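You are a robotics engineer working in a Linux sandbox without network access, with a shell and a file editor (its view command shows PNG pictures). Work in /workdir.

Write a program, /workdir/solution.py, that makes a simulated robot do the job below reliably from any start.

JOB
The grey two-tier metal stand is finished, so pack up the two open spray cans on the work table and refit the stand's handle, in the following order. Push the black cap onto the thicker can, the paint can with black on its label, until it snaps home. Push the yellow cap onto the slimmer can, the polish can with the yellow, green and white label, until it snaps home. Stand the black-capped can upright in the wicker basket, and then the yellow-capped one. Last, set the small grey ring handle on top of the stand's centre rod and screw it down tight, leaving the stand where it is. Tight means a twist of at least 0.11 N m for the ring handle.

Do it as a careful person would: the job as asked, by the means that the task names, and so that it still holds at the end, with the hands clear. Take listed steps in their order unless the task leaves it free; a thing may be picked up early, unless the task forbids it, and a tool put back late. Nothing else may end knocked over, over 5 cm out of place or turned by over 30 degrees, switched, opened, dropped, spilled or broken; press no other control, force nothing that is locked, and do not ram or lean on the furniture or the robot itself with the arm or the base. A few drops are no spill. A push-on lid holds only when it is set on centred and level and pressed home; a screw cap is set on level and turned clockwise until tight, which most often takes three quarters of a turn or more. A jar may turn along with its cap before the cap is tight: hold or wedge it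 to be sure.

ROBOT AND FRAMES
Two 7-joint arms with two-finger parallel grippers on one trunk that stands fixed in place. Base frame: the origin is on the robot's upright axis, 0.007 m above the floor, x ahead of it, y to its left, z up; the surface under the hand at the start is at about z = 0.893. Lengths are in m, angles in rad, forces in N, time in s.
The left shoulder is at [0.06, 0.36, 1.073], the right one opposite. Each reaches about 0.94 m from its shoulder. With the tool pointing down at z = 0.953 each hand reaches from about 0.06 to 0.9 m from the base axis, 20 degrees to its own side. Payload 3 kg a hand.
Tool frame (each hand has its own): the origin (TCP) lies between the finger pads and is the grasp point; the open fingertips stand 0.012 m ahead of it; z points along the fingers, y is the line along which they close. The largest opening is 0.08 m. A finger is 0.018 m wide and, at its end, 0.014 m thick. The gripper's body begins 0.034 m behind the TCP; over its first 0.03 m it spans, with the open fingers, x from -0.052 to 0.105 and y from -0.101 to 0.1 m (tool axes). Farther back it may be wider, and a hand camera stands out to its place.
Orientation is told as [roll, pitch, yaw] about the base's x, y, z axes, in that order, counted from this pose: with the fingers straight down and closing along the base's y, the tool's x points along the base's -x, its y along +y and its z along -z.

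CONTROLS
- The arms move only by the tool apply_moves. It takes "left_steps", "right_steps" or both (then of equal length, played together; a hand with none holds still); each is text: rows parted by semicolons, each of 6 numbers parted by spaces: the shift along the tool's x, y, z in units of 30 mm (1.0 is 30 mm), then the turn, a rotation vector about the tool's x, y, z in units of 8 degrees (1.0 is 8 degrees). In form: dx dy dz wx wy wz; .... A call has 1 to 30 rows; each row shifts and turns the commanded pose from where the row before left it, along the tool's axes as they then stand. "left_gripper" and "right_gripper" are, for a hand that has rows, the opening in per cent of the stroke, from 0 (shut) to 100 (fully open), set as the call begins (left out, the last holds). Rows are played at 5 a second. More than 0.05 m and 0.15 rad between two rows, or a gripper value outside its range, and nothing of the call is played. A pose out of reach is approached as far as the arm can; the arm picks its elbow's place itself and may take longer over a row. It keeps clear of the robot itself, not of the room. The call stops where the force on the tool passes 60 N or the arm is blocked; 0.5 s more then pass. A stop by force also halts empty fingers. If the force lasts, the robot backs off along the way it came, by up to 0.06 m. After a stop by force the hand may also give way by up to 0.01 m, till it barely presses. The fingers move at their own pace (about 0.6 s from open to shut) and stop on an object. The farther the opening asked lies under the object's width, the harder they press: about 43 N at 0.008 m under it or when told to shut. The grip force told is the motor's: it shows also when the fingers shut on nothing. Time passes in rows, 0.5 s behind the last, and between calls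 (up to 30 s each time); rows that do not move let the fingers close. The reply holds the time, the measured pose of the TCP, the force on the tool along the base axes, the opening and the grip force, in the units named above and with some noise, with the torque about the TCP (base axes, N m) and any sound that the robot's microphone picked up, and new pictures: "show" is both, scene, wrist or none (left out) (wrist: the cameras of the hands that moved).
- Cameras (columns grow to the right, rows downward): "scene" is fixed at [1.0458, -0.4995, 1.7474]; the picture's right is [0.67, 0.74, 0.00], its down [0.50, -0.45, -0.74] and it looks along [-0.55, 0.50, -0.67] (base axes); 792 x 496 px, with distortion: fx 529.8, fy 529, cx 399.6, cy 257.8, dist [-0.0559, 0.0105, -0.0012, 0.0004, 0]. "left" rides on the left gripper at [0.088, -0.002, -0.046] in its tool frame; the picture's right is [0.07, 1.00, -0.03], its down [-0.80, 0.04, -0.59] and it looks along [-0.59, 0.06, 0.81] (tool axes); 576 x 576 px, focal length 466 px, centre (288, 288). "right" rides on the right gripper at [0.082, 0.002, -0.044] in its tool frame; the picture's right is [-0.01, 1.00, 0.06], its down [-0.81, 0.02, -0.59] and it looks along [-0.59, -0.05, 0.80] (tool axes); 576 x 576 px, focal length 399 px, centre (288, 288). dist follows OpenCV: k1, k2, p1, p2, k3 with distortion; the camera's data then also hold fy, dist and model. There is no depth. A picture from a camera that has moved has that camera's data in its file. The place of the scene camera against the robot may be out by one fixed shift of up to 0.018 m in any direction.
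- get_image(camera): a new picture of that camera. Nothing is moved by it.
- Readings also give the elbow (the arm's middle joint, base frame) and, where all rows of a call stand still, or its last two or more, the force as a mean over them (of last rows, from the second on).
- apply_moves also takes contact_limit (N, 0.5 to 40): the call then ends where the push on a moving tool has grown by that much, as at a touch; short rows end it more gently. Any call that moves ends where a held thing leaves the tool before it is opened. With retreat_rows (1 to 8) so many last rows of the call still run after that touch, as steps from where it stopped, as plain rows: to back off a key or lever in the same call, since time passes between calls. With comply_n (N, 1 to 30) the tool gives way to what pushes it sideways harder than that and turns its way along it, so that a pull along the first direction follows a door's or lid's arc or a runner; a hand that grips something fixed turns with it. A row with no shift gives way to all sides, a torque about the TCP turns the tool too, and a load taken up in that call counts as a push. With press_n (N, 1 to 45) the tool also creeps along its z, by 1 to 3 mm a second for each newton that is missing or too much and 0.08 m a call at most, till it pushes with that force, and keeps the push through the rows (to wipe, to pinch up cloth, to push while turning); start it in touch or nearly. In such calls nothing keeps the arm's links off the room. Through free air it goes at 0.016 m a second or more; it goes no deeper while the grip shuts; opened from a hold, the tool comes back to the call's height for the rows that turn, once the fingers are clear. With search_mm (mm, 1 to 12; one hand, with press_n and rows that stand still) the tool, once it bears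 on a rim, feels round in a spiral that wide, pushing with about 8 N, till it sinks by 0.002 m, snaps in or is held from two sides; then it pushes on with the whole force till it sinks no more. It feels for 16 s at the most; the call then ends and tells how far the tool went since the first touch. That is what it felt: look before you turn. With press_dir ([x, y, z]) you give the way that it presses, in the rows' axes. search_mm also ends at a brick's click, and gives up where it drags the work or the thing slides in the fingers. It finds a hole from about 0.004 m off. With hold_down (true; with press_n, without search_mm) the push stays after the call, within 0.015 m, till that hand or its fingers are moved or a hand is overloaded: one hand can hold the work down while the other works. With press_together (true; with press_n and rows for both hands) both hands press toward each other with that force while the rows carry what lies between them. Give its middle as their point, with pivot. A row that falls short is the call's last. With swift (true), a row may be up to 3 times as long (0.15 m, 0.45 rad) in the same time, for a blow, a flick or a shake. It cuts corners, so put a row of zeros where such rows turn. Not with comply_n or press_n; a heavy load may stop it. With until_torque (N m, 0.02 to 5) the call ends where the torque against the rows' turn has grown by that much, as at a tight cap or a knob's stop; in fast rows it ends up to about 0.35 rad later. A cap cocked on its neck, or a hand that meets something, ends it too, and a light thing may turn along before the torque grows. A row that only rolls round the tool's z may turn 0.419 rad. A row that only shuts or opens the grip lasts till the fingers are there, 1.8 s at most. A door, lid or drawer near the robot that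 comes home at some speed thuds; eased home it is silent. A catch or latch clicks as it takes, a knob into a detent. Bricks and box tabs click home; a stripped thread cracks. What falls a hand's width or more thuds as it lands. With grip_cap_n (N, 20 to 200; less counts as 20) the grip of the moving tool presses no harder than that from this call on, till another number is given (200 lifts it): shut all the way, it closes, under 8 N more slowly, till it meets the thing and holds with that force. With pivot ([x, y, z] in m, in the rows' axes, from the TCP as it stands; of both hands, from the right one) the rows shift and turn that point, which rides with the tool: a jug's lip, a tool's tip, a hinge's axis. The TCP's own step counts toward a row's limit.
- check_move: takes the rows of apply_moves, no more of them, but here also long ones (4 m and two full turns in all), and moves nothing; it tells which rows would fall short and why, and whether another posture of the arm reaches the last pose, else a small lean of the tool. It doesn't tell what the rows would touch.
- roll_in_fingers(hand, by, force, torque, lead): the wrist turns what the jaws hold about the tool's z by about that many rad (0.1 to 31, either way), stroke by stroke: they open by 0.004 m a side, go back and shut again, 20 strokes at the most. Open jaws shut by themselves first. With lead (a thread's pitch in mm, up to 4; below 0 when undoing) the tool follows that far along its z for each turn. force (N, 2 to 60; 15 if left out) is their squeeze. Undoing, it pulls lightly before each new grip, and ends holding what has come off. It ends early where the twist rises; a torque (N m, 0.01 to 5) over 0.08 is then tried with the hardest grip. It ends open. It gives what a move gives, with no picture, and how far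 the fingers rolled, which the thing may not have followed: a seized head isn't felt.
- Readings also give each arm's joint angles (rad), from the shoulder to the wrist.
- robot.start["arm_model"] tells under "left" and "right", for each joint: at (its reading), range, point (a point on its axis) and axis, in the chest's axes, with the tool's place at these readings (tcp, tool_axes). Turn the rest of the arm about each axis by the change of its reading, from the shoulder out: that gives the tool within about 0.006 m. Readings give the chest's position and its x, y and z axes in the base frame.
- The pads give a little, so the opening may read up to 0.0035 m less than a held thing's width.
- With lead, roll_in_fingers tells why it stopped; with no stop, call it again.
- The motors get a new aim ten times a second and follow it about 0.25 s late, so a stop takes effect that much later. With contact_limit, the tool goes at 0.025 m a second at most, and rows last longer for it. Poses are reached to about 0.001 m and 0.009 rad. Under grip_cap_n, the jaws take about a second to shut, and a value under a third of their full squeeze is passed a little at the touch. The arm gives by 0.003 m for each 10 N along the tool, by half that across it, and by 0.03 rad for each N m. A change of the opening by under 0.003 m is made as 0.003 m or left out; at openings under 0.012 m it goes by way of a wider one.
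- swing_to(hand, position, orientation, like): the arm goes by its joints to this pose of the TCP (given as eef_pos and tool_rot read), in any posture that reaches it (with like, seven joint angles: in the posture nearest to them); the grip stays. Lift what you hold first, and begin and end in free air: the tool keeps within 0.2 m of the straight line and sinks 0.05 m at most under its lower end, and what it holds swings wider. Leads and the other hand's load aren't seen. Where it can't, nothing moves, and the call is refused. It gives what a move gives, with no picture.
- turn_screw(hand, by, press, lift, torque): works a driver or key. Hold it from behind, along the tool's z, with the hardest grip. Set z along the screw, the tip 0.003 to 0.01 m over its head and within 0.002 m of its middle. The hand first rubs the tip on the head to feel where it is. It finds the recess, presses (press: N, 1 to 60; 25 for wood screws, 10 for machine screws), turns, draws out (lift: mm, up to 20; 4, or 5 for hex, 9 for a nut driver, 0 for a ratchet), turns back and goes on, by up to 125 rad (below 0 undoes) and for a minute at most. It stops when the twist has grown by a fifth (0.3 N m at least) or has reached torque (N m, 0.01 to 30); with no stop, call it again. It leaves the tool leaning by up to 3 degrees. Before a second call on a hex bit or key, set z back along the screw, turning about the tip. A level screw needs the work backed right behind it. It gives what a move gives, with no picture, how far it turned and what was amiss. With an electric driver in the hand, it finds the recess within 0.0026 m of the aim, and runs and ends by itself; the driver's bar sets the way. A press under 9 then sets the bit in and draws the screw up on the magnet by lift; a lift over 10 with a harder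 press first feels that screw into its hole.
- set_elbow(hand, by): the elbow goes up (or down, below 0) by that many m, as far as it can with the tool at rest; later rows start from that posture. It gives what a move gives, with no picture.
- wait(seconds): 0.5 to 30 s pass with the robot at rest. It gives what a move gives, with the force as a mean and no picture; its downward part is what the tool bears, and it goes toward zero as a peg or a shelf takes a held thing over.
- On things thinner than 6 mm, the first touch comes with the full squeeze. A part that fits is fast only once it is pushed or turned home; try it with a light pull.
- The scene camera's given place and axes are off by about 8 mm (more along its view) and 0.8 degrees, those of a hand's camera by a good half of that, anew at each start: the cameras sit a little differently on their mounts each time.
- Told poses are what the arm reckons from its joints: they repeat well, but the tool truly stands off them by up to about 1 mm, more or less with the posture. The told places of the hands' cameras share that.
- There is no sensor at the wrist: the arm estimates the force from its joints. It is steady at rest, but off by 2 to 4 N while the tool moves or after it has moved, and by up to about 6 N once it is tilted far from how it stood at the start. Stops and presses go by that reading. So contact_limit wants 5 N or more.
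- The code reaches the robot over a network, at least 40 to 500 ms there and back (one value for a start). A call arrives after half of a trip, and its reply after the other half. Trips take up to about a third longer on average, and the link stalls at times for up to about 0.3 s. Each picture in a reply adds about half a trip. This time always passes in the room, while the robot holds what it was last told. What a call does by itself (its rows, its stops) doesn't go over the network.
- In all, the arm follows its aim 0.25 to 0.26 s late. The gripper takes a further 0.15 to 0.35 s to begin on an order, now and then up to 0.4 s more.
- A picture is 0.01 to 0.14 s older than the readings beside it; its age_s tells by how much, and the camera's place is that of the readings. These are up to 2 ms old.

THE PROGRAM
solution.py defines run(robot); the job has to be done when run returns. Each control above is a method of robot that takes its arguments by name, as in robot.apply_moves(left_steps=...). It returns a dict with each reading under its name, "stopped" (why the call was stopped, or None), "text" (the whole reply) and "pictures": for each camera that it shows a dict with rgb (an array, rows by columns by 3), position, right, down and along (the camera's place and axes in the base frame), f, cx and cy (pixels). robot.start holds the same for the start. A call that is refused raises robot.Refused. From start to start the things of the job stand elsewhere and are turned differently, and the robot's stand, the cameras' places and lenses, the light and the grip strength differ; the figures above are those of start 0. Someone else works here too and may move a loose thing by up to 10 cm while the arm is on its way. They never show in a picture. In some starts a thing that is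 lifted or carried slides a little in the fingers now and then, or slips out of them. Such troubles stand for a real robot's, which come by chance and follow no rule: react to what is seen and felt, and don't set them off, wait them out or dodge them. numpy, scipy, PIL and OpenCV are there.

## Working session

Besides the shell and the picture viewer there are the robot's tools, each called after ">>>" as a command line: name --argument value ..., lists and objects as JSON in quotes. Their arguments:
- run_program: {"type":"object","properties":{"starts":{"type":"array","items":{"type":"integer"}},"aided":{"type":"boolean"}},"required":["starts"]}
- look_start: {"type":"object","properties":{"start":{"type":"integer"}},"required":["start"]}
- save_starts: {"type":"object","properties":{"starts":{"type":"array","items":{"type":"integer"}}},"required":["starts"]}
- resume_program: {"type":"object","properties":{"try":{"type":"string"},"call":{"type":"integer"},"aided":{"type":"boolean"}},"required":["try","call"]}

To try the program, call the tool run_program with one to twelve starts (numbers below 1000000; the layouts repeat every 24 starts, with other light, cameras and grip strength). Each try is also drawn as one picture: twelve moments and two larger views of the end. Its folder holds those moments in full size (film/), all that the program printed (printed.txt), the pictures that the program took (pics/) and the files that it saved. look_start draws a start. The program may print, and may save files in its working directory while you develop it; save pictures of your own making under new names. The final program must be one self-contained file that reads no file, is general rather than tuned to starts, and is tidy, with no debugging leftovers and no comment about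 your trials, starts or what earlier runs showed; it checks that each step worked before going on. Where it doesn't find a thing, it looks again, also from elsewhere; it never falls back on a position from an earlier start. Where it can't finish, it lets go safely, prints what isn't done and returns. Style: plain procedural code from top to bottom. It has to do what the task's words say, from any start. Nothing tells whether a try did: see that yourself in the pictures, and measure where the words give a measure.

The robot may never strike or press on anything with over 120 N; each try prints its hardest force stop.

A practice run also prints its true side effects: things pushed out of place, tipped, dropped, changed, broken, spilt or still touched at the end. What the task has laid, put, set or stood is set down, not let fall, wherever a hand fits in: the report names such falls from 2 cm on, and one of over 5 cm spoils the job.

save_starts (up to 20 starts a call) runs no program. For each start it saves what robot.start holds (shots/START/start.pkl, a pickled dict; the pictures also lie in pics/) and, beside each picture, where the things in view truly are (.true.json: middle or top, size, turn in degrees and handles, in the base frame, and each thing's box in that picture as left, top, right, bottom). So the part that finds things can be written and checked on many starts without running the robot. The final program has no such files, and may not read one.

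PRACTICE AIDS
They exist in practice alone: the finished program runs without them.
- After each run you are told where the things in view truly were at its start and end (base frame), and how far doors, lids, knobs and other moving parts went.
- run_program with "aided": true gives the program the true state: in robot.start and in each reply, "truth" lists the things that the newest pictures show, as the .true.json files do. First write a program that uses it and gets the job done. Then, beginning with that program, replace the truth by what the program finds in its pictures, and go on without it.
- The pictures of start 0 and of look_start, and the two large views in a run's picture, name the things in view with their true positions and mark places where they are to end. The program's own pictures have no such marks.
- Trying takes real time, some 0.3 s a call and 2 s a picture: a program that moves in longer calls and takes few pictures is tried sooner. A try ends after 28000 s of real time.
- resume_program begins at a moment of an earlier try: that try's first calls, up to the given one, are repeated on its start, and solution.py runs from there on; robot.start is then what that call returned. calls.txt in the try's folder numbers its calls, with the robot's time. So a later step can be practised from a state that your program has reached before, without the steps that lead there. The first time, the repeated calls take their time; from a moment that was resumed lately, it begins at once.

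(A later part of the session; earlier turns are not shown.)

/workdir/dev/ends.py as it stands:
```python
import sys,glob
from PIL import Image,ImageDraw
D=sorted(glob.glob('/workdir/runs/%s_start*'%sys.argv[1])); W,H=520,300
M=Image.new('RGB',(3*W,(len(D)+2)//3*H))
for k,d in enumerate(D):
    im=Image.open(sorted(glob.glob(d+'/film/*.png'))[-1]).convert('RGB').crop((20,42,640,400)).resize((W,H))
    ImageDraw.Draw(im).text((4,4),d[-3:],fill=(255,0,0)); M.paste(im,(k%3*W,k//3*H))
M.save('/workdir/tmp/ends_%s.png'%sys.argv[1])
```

View /workdir/tmp/ends_071.png

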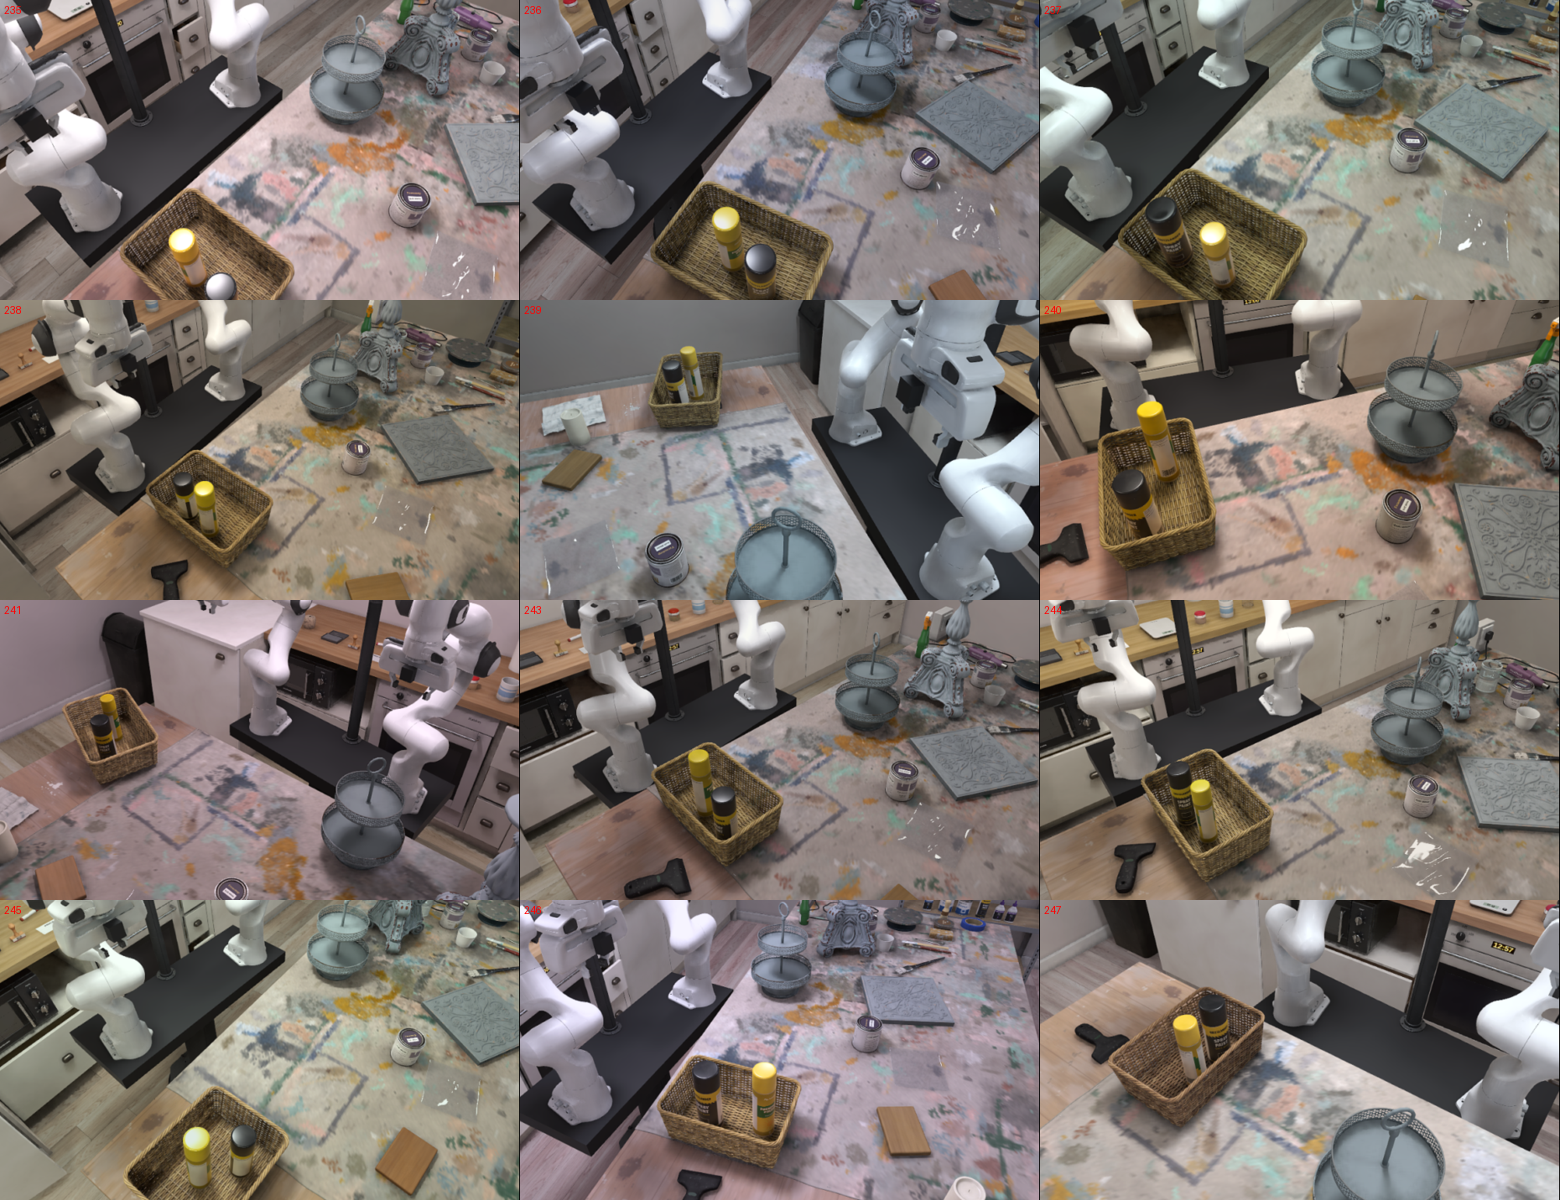

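>>> run_program --starts '[248,249,250,251,252,253,254,255,256,257,258,266]'

```text
start 248: the program ran to its end; ended at 717 s after 276 calls; force stops 0; side effects: none; picture: runs/072_start248/film.png
truly, at the start (base frame, m): spray can middle [0.748, -0.087, 0.989], turned 13.0 degrees; furniture polish can middle [0.86, 0.019, 1.005], turned -81.0 degrees; wicker basket top [0.68, -0.476, 0.933], turned 102.0 degrees; two-tier stand middle [0.557, 0.446, 1.055], turned 10.0 degrees
truly, at the end (base frame, m): spray can middle [0.689, -0.394, 1.009], turned -80.0 degrees; furniture polish can middle [0.671, -0.507, 1.036], turned -78.0 degrees; wicker basket top [0.68, -0.476, 0.933], turned 102.0 degrees; two-tier stand middle [0.56, 0.445, 1.055], turned 10.0 degrees; ring handle middle [0.56, 0.445, 1.24], turned -32.0 degrees; lid middle [0.673, -0.498, 1.129], turned 36.0 degrees

start 249: the program ran to its end; ended at 1122 s after 410 calls; force stops 0; side effects: none; picture: runs/072_start249/film.png
truly, at the start (base frame, m): spray can middle [0.719, -0.046, 0.987], turned -61.0 degrees; furniture polish can middle [0.877, -0.024, 0.992], turned 141.0 degrees; wicker basket top [0.705, -0.485, 0.925], turned 72.0 degrees; two-tier stand middle [0.468, 0.389, 1.047], turned -176.0 degrees; lid middle [0.496, 0.114, 0.923], turned 67.0 degrees
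truly, at the end (base frame, m): spray can middle [0.769, -0.429, 1.006], turned -75.0 degrees; furniture polish can middle [0.682, -0.499, 1.022], turned 11.0 degrees; wicker basket top [0.705, -0.486, 0.925], turned 72.0 degrees; two-tier stand middle [0.47, 0.389, 1.047], turned -177.0 degrees; ring handle middle [0.47, 0.389, 1.233], turned -30.0 degrees
Trying again, since the black cap slipped out of the fingers.
Trying again, since the black cap slipped out of the fingers.
Trying again, since the yellow capped can slipped out of the fingers.
Trying again, since the yellow capped can slipped out of the fingers.

start 250: the program ran to its end; ended at 1007 s after 328 calls; force stops 0; side effects: none; picture: runs/072_start250/film.png
truly, at the start (base frame, m): spray can middle [0.961, -0.259, 1.004], turned 100.0 degrees; furniture polish can middle [0.936, -0.027, 1.015], turned 84.0 degrees; wicker basket top [0.679, -0.319, 0.917], turned -174.0 degrees; two-tier stand middle [0.699, 0.31, 1.06], turned -168.0 degrees
truly, at the end (base frame, m): spray can middle [0.591, -0.299, 1.011], turned 74.0 degrees; furniture polish can middle [0.771, -0.343, 1.022], turned 15.0 degrees; wicker basket top [0.679, -0.319, 0.917], turned -174.0 degrees; two-tier stand middle [0.695, 0.307, 1.06], turned -169.0 degrees; ring handle middle [0.695, 0.307, 1.245], turned -44.0 degrees; lid middle [0.591, -0.299, 1.099], turned 77.0 degrees
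Trying again, since the black can slipped out of the fingers.
Trying again, since the right arm has got into an awkward posture.

start 251: the program ran to its end; ended at 665 s after 277 calls; force stops 0; side effects: none; picture: runs/072_start251/film.png
truly, at the start (base frame, m): spray can middle [0.688, -0.026, 0.988], turned -14.0 degrees; furniture polish can middle [0.93, 0.052, 1.002], turned -57.0 degrees; wicker basket top [0.713, -0.489, 0.929], turned 76.0 degrees; two-tier stand middle [0.652, 0.438, 1.052], turned 101.0 degrees
truly, at the end (base frame, m): spray can middle [0.777, -0.427, 1.006], turned -88.0 degrees; furniture polish can middle [0.691, -0.511, 1.032], turned 144.0 degrees; wicker basket top [0.713, -0.489, 0.929], turned 76.0 degrees; two-tier stand middle [0.656, 0.437, 1.052], turned 96.0 degrees; ring handle middle [0.656, 0.437, 1.238], turned -42.0 degrees

start 252: the program ran to its end; ended at 702 s after 293 calls; force stops 0; side effects: none; picture: runs/072_start252/film.png
truly, at the start (base frame, m): spray can middle [0.881, -0.223, 0.976], turned 12.0 degrees; furniture polish can middle [0.687, 0.069, 0.989], turned 179.0 degrees; wicker basket top [0.577, -0.588, 0.916], turned 73.0 degrees; two-tier stand middle [0.687, 0.245, 1.041], turned -9.0 degrees
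truly, at the end (base frame, m): spray can middle [0.64, -0.537, 0.993], turned -31.0 degrees; furniture polish can middle [0.556, -0.606, 1.018], turned 171.0 degrees; wicker basket top [0.578, -0.588, 0.916], turned 73.0 degrees; two-tier stand middle [0.688, 0.241, 1.041], turned -8.0 degrees; lid middle [0.562, -0.6, 1.11], turned 49.0 degrees; ring handle middle [0.688, 0.241, 1.226], turned -45.0 degrees

start 253: the program ran to its end; ended at 578 s after 254 calls; force stops 0; side effects: none; picture: runs/072_start253/film.png
truly, at the start (base frame, m): spray can middle [0.896, 0.043, 0.992], turned -4.0 degrees; furniture polish can middle [0.711, 0.104, 0.992], turned -115.0 degrees; wicker basket top [0.647, -0.562, 0.922], turned 77.0 degrees; two-tier stand middle [0.632, 0.359, 1.045], turned -2.0 degrees
truly, at the end (base frame, m): spray can middle [0.704, -0.508, 1.011], turned -19.0 degrees; furniture polish can middle [0.628, -0.581, 1.022], turned -123.0 degrees; wicker basket top [0.647, -0.562, 0.922], turned 77.0 degrees; two-tier stand middle [0.637, 0.361, 1.045], turned -2.0 degrees; ring handle middle [0.637, 0.361, 1.231], turned -39.0 degrees; lid middle [0.634, -0.574, 1.112], turned 50.0 degrees

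start 254: the program ran to its end; ended at 710 s after 308 calls; force stops 0; side effects: none; picture: runs/072_start254/film.png
truly, at the start (base frame, m): spray can middle [0.972, -0.248, 0.986], turned -48.0 degrees; furniture polish can middle [0.809, 0.014, 0.997], turned 105.0 degrees; wicker basket top [0.62, -0.65, 0.924], turned 86.0 degrees; two-tier stand middle [0.643, 0.297, 1.047], turned -5.0 degrees
truly, at the end (base frame, m): spray can middle [0.67, -0.586, 1.005], turned -32.0 degrees; furniture polish can middle [0.604, -0.673, 1.028], turned 96.0 degrees; wicker basket top [0.62, -0.65, 0.924], turned 86.0 degrees; two-tier stand middle [0.637, 0.296, 1.047], turned -18.0 degrees; ring handle middle [0.637, 0.296, 1.232], turned -55.0 degrees
Trying again, since the black cap slipped out of the fingers.

start 255: the program ran to its end; ended at 687 s after 286 calls; force stops 0; side effects: none; picture: runs/072_start255/film.png
truly, at the start (base frame, m): spray can middle [0.596, -0.018, 0.98], turned 128.0 degrees; furniture polish can middle [0.835, 0.024, 0.996], turned -20.0 degrees; wicker basket top [0.548, -0.359, 0.901], turned 179.0 degrees; two-tier stand middle [0.532, 0.328, 1.042], turned 90.0 degrees
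truly, at the end (base frame, m): spray can middle [0.486, -0.324, 0.989], turned 122.0 degrees; furniture polish can middle [0.58, -0.325, 1.005], turned 34.0 degrees; wicker basket top [0.548, -0.359, 0.901], turned 179.0 degrees; two-tier stand middle [0.541, 0.33, 1.042], turned 92.0 degrees; ring handle middle [0.541, 0.33, 1.227], turned -32.0 degrees; lid middle [0.486, -0.324, 1.072], turned 26.0 degrees; lid middle [0.58, -0.325, 1.103], turned 116.0 degrees
Trying again, since the ring slipped out of the fingers.

start 256: the program ran to its end; ended at 665 s after 299 calls; force stops 0; side effects: none; picture: runs/072_start256/film.png
truly, at the start (base frame, m): spray can middle [0.865, -0.4, 0.989], turned 24.0 degrees; furniture polish can middle [0.89, -0.173, 0.998], turned -63.0 degrees; wicker basket top [0.6, -0.398, 0.91], turned 173.0 degrees; two-tier stand middle [0.628, 0.316, 1.052], turned 9.0 degrees; ring handle middle [0.582, 0.125, 0.908], turned 83.0 degrees
truly, at the end (base frame, m): spray can middle [0.522, -0.438, 0.998], turned -67.0 degrees; furniture polish can middle [0.627, -0.44, 1.006], turned -150.0 degrees; wicker basket top [0.6, -0.398, 0.91], turned 173.0 degrees; two-tier stand middle [0.629, 0.316, 1.052], turned 10.0 degrees; ring handle middle [0.629, 0.316, 1.237], turned -39.0 degrees; lid middle [0.522, -0.438, 1.08], turned 36.0 degrees; lid middle [0.627, -0.44, 1.097], turned 118.0 degrees

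start 257: the program ran to its end; ended at 692 s after 284 calls; force stops 0; side effects: none; picture: runs/072_start257/film.png
truly, at the start (base frame, m): spray can middle [0.778, -0.07, 0.99], turned 27.0 degrees; furniture polish can middle [0.876, -0.051, 0.989], turned -123.0 degrees; wicker basket top [0.604, -0.358, 0.903], turned 177.0 degrees; two-tier stand middle [0.529, 0.373, 1.045], turned -179.0 degrees
truly, at the end (base frame, m): spray can middle [0.538, -0.371, 0.998], turned -84.0 degrees; furniture polish can middle [0.637, -0.397, 0.997], turned 145.0 degrees; wicker basket top [0.604, -0.358, 0.903], turned 177.0 degrees; two-tier stand middle [0.53, 0.372, 1.045], turned -179.0 degrees; ring handle middle [0.53, 0.372, 1.231], turned -32.0 degrees; lid middle [0.538, -0.371, 1.087], turned 92.0 degrees; lid middle [0.637, -0.397, 1.085], turned 83.0 degrees

start 258: the program ran to its end; ended at 910 s after 366 calls; force stops 0; side effects: none; picture: runs/072_start258/film.png
truly, at the start (base frame, m): spray can middle [0.616, -0.03, 0.981], turned 170.0 degrees; furniture polish can middle [0.896, -0.128, 0.994], turned 82.0 degrees; wicker basket top [0.601, -0.576, 0.921], turned 95.0 degrees; two-tier stand middle [0.591, 0.302, 1.045], turned 98.0 degrees
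truly, at the end (base frame, m): spray can middle [0.639, -0.495, 0.999], turned 89.0 degrees; furniture polish can middle [0.588, -0.606, 1.023], turned 128.0 degrees; wicker basket top [0.601, -0.576, 0.921], turned 95.0 degrees; two-tier stand middle [0.59, 0.303, 1.045], turned 96.0 degrees; ring handle middle [0.59, 0.303, 1.231], turned -41.0 degrees; lid middle [0.591, -0.598, 1.116], turned -127.0 degrees; lid middle [0.642, -0.488, 1.079], turned 4.0 degrees
Trying again, since the yellow capped can slipped out of the fingers.
Trying again, since the ring slipped out of the fingers.

start 266: the program ran to its end; ended at 886 s after 316 calls; force stops 0; side effects: none; picture: runs/072_start266/film.png
truly, at the start (base frame, m): spray can middle [0.906, -0.229, 1.0], turned -53.0 degrees; furniture polish can middle [0.891, -0.093, 1.006], turned 41.0 degrees; wicker basket top [0.649, -0.575, 0.936], turned 55.0 degrees; two-tier stand middle [0.648, 0.356, 1.057], turned 100.0 degrees
truly, at the end (base frame, m): spray can middle [0.752, -0.513, 1.017], turned -47.0 degrees; furniture polish can middle [0.62, -0.587, 1.039], turned 75.0 degrees; wicker basket top [0.649, -0.575, 0.936], turned 55.0 degrees; two-tier stand middle [0.648, 0.357, 1.057], turned 102.0 degrees; ring handle middle [0.648, 0.357, 1.242], turned -37.0 degrees; lid middle [0.628, -0.581, 1.133], turned 20.0 degrees
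```

```bash
cd /workdir; python dev/ends.py 072; grep -h "Not done\|Giving\|While" runs/07[12]_*/printed.txt; cat runs/07[12]_*/printed.txt | sort | uniq -c; grep -l slipped runs/07[12]_*/printed.txt | wc -l; cat parts/*.py | cmp - solution.py && cmp solution.py runs/072_start266/solution.py && echo same; grep -n "^TIGHT\|TIGHT,\|TIGHT =" solution.py; grep -n "^import\|^from\|print(" solution.py; grep -niE "trial|start [0-9]|earlier run|debug|todo" solution.py
```

```text
      1 Trying again, since the black can slipped out of the fingers.
      1 Trying again, since the black cap is not where it should be.
      6 Trying again, since the black cap slipped out of the fingers.
      2 Trying again, since the black capped can slipped out of the fingers.
      1 Trying again, since the right arm has got into an awkward posture.
      6 Trying again, since the ring slipped out of the fingers.
      1 Trying again, since the yellow cap has come loose.
      1 Trying again, since the yellow cap has come off its can.
      5 Trying again, since the yellow capped can slipped out of the fingers.
9
same
2038:SCREW_PUSH, TIGHT = 42, 0.25
6:import contextlib
7:import itertools
8:import re
10:import cv2
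11:import numpy as np
12:from scipy import ndimage
13:from scipy.optimize import least_squares
14:from scipy.spatial.transform import Rotation
2280:                    print("While clearing the %s hand: %s." % (hand, trouble))
2320:            print("Trying again, since %s." % trouble)
2322:            print("Giving up, since %s." % trouble)
2326:        print("Not done: %s." % part[1])
```

View /workdir/tmp/ends_072.png

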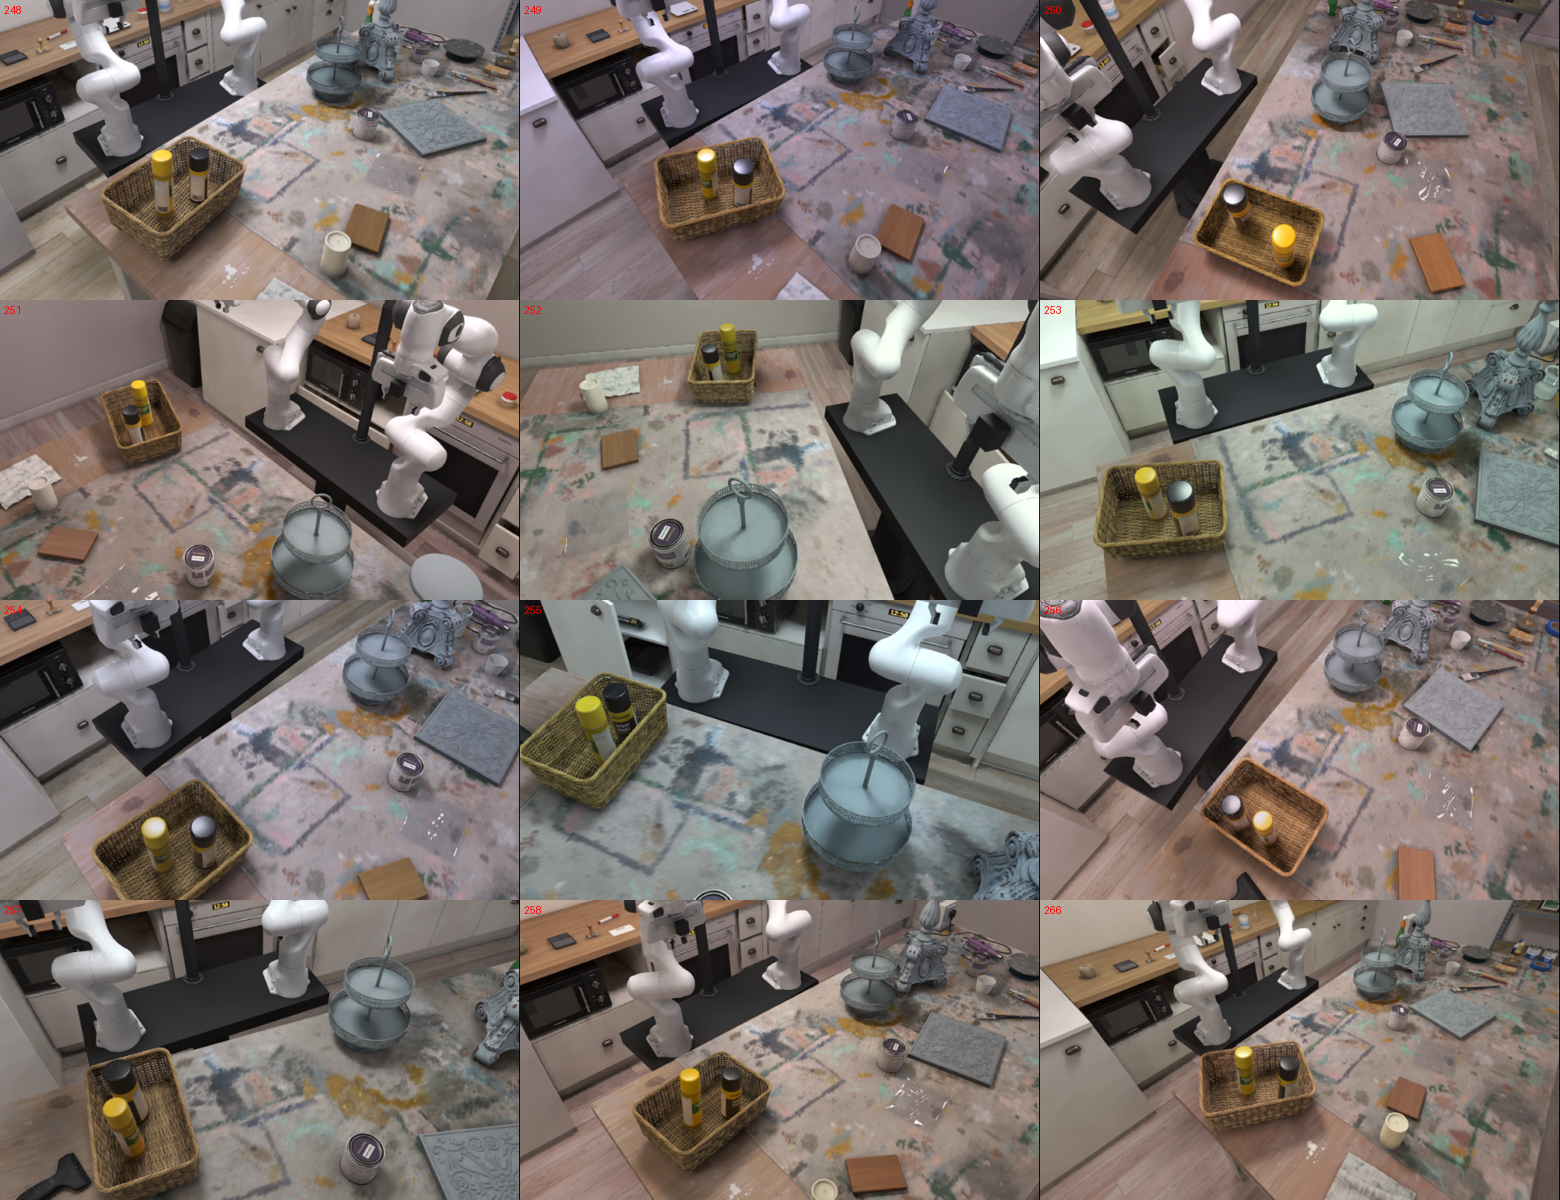

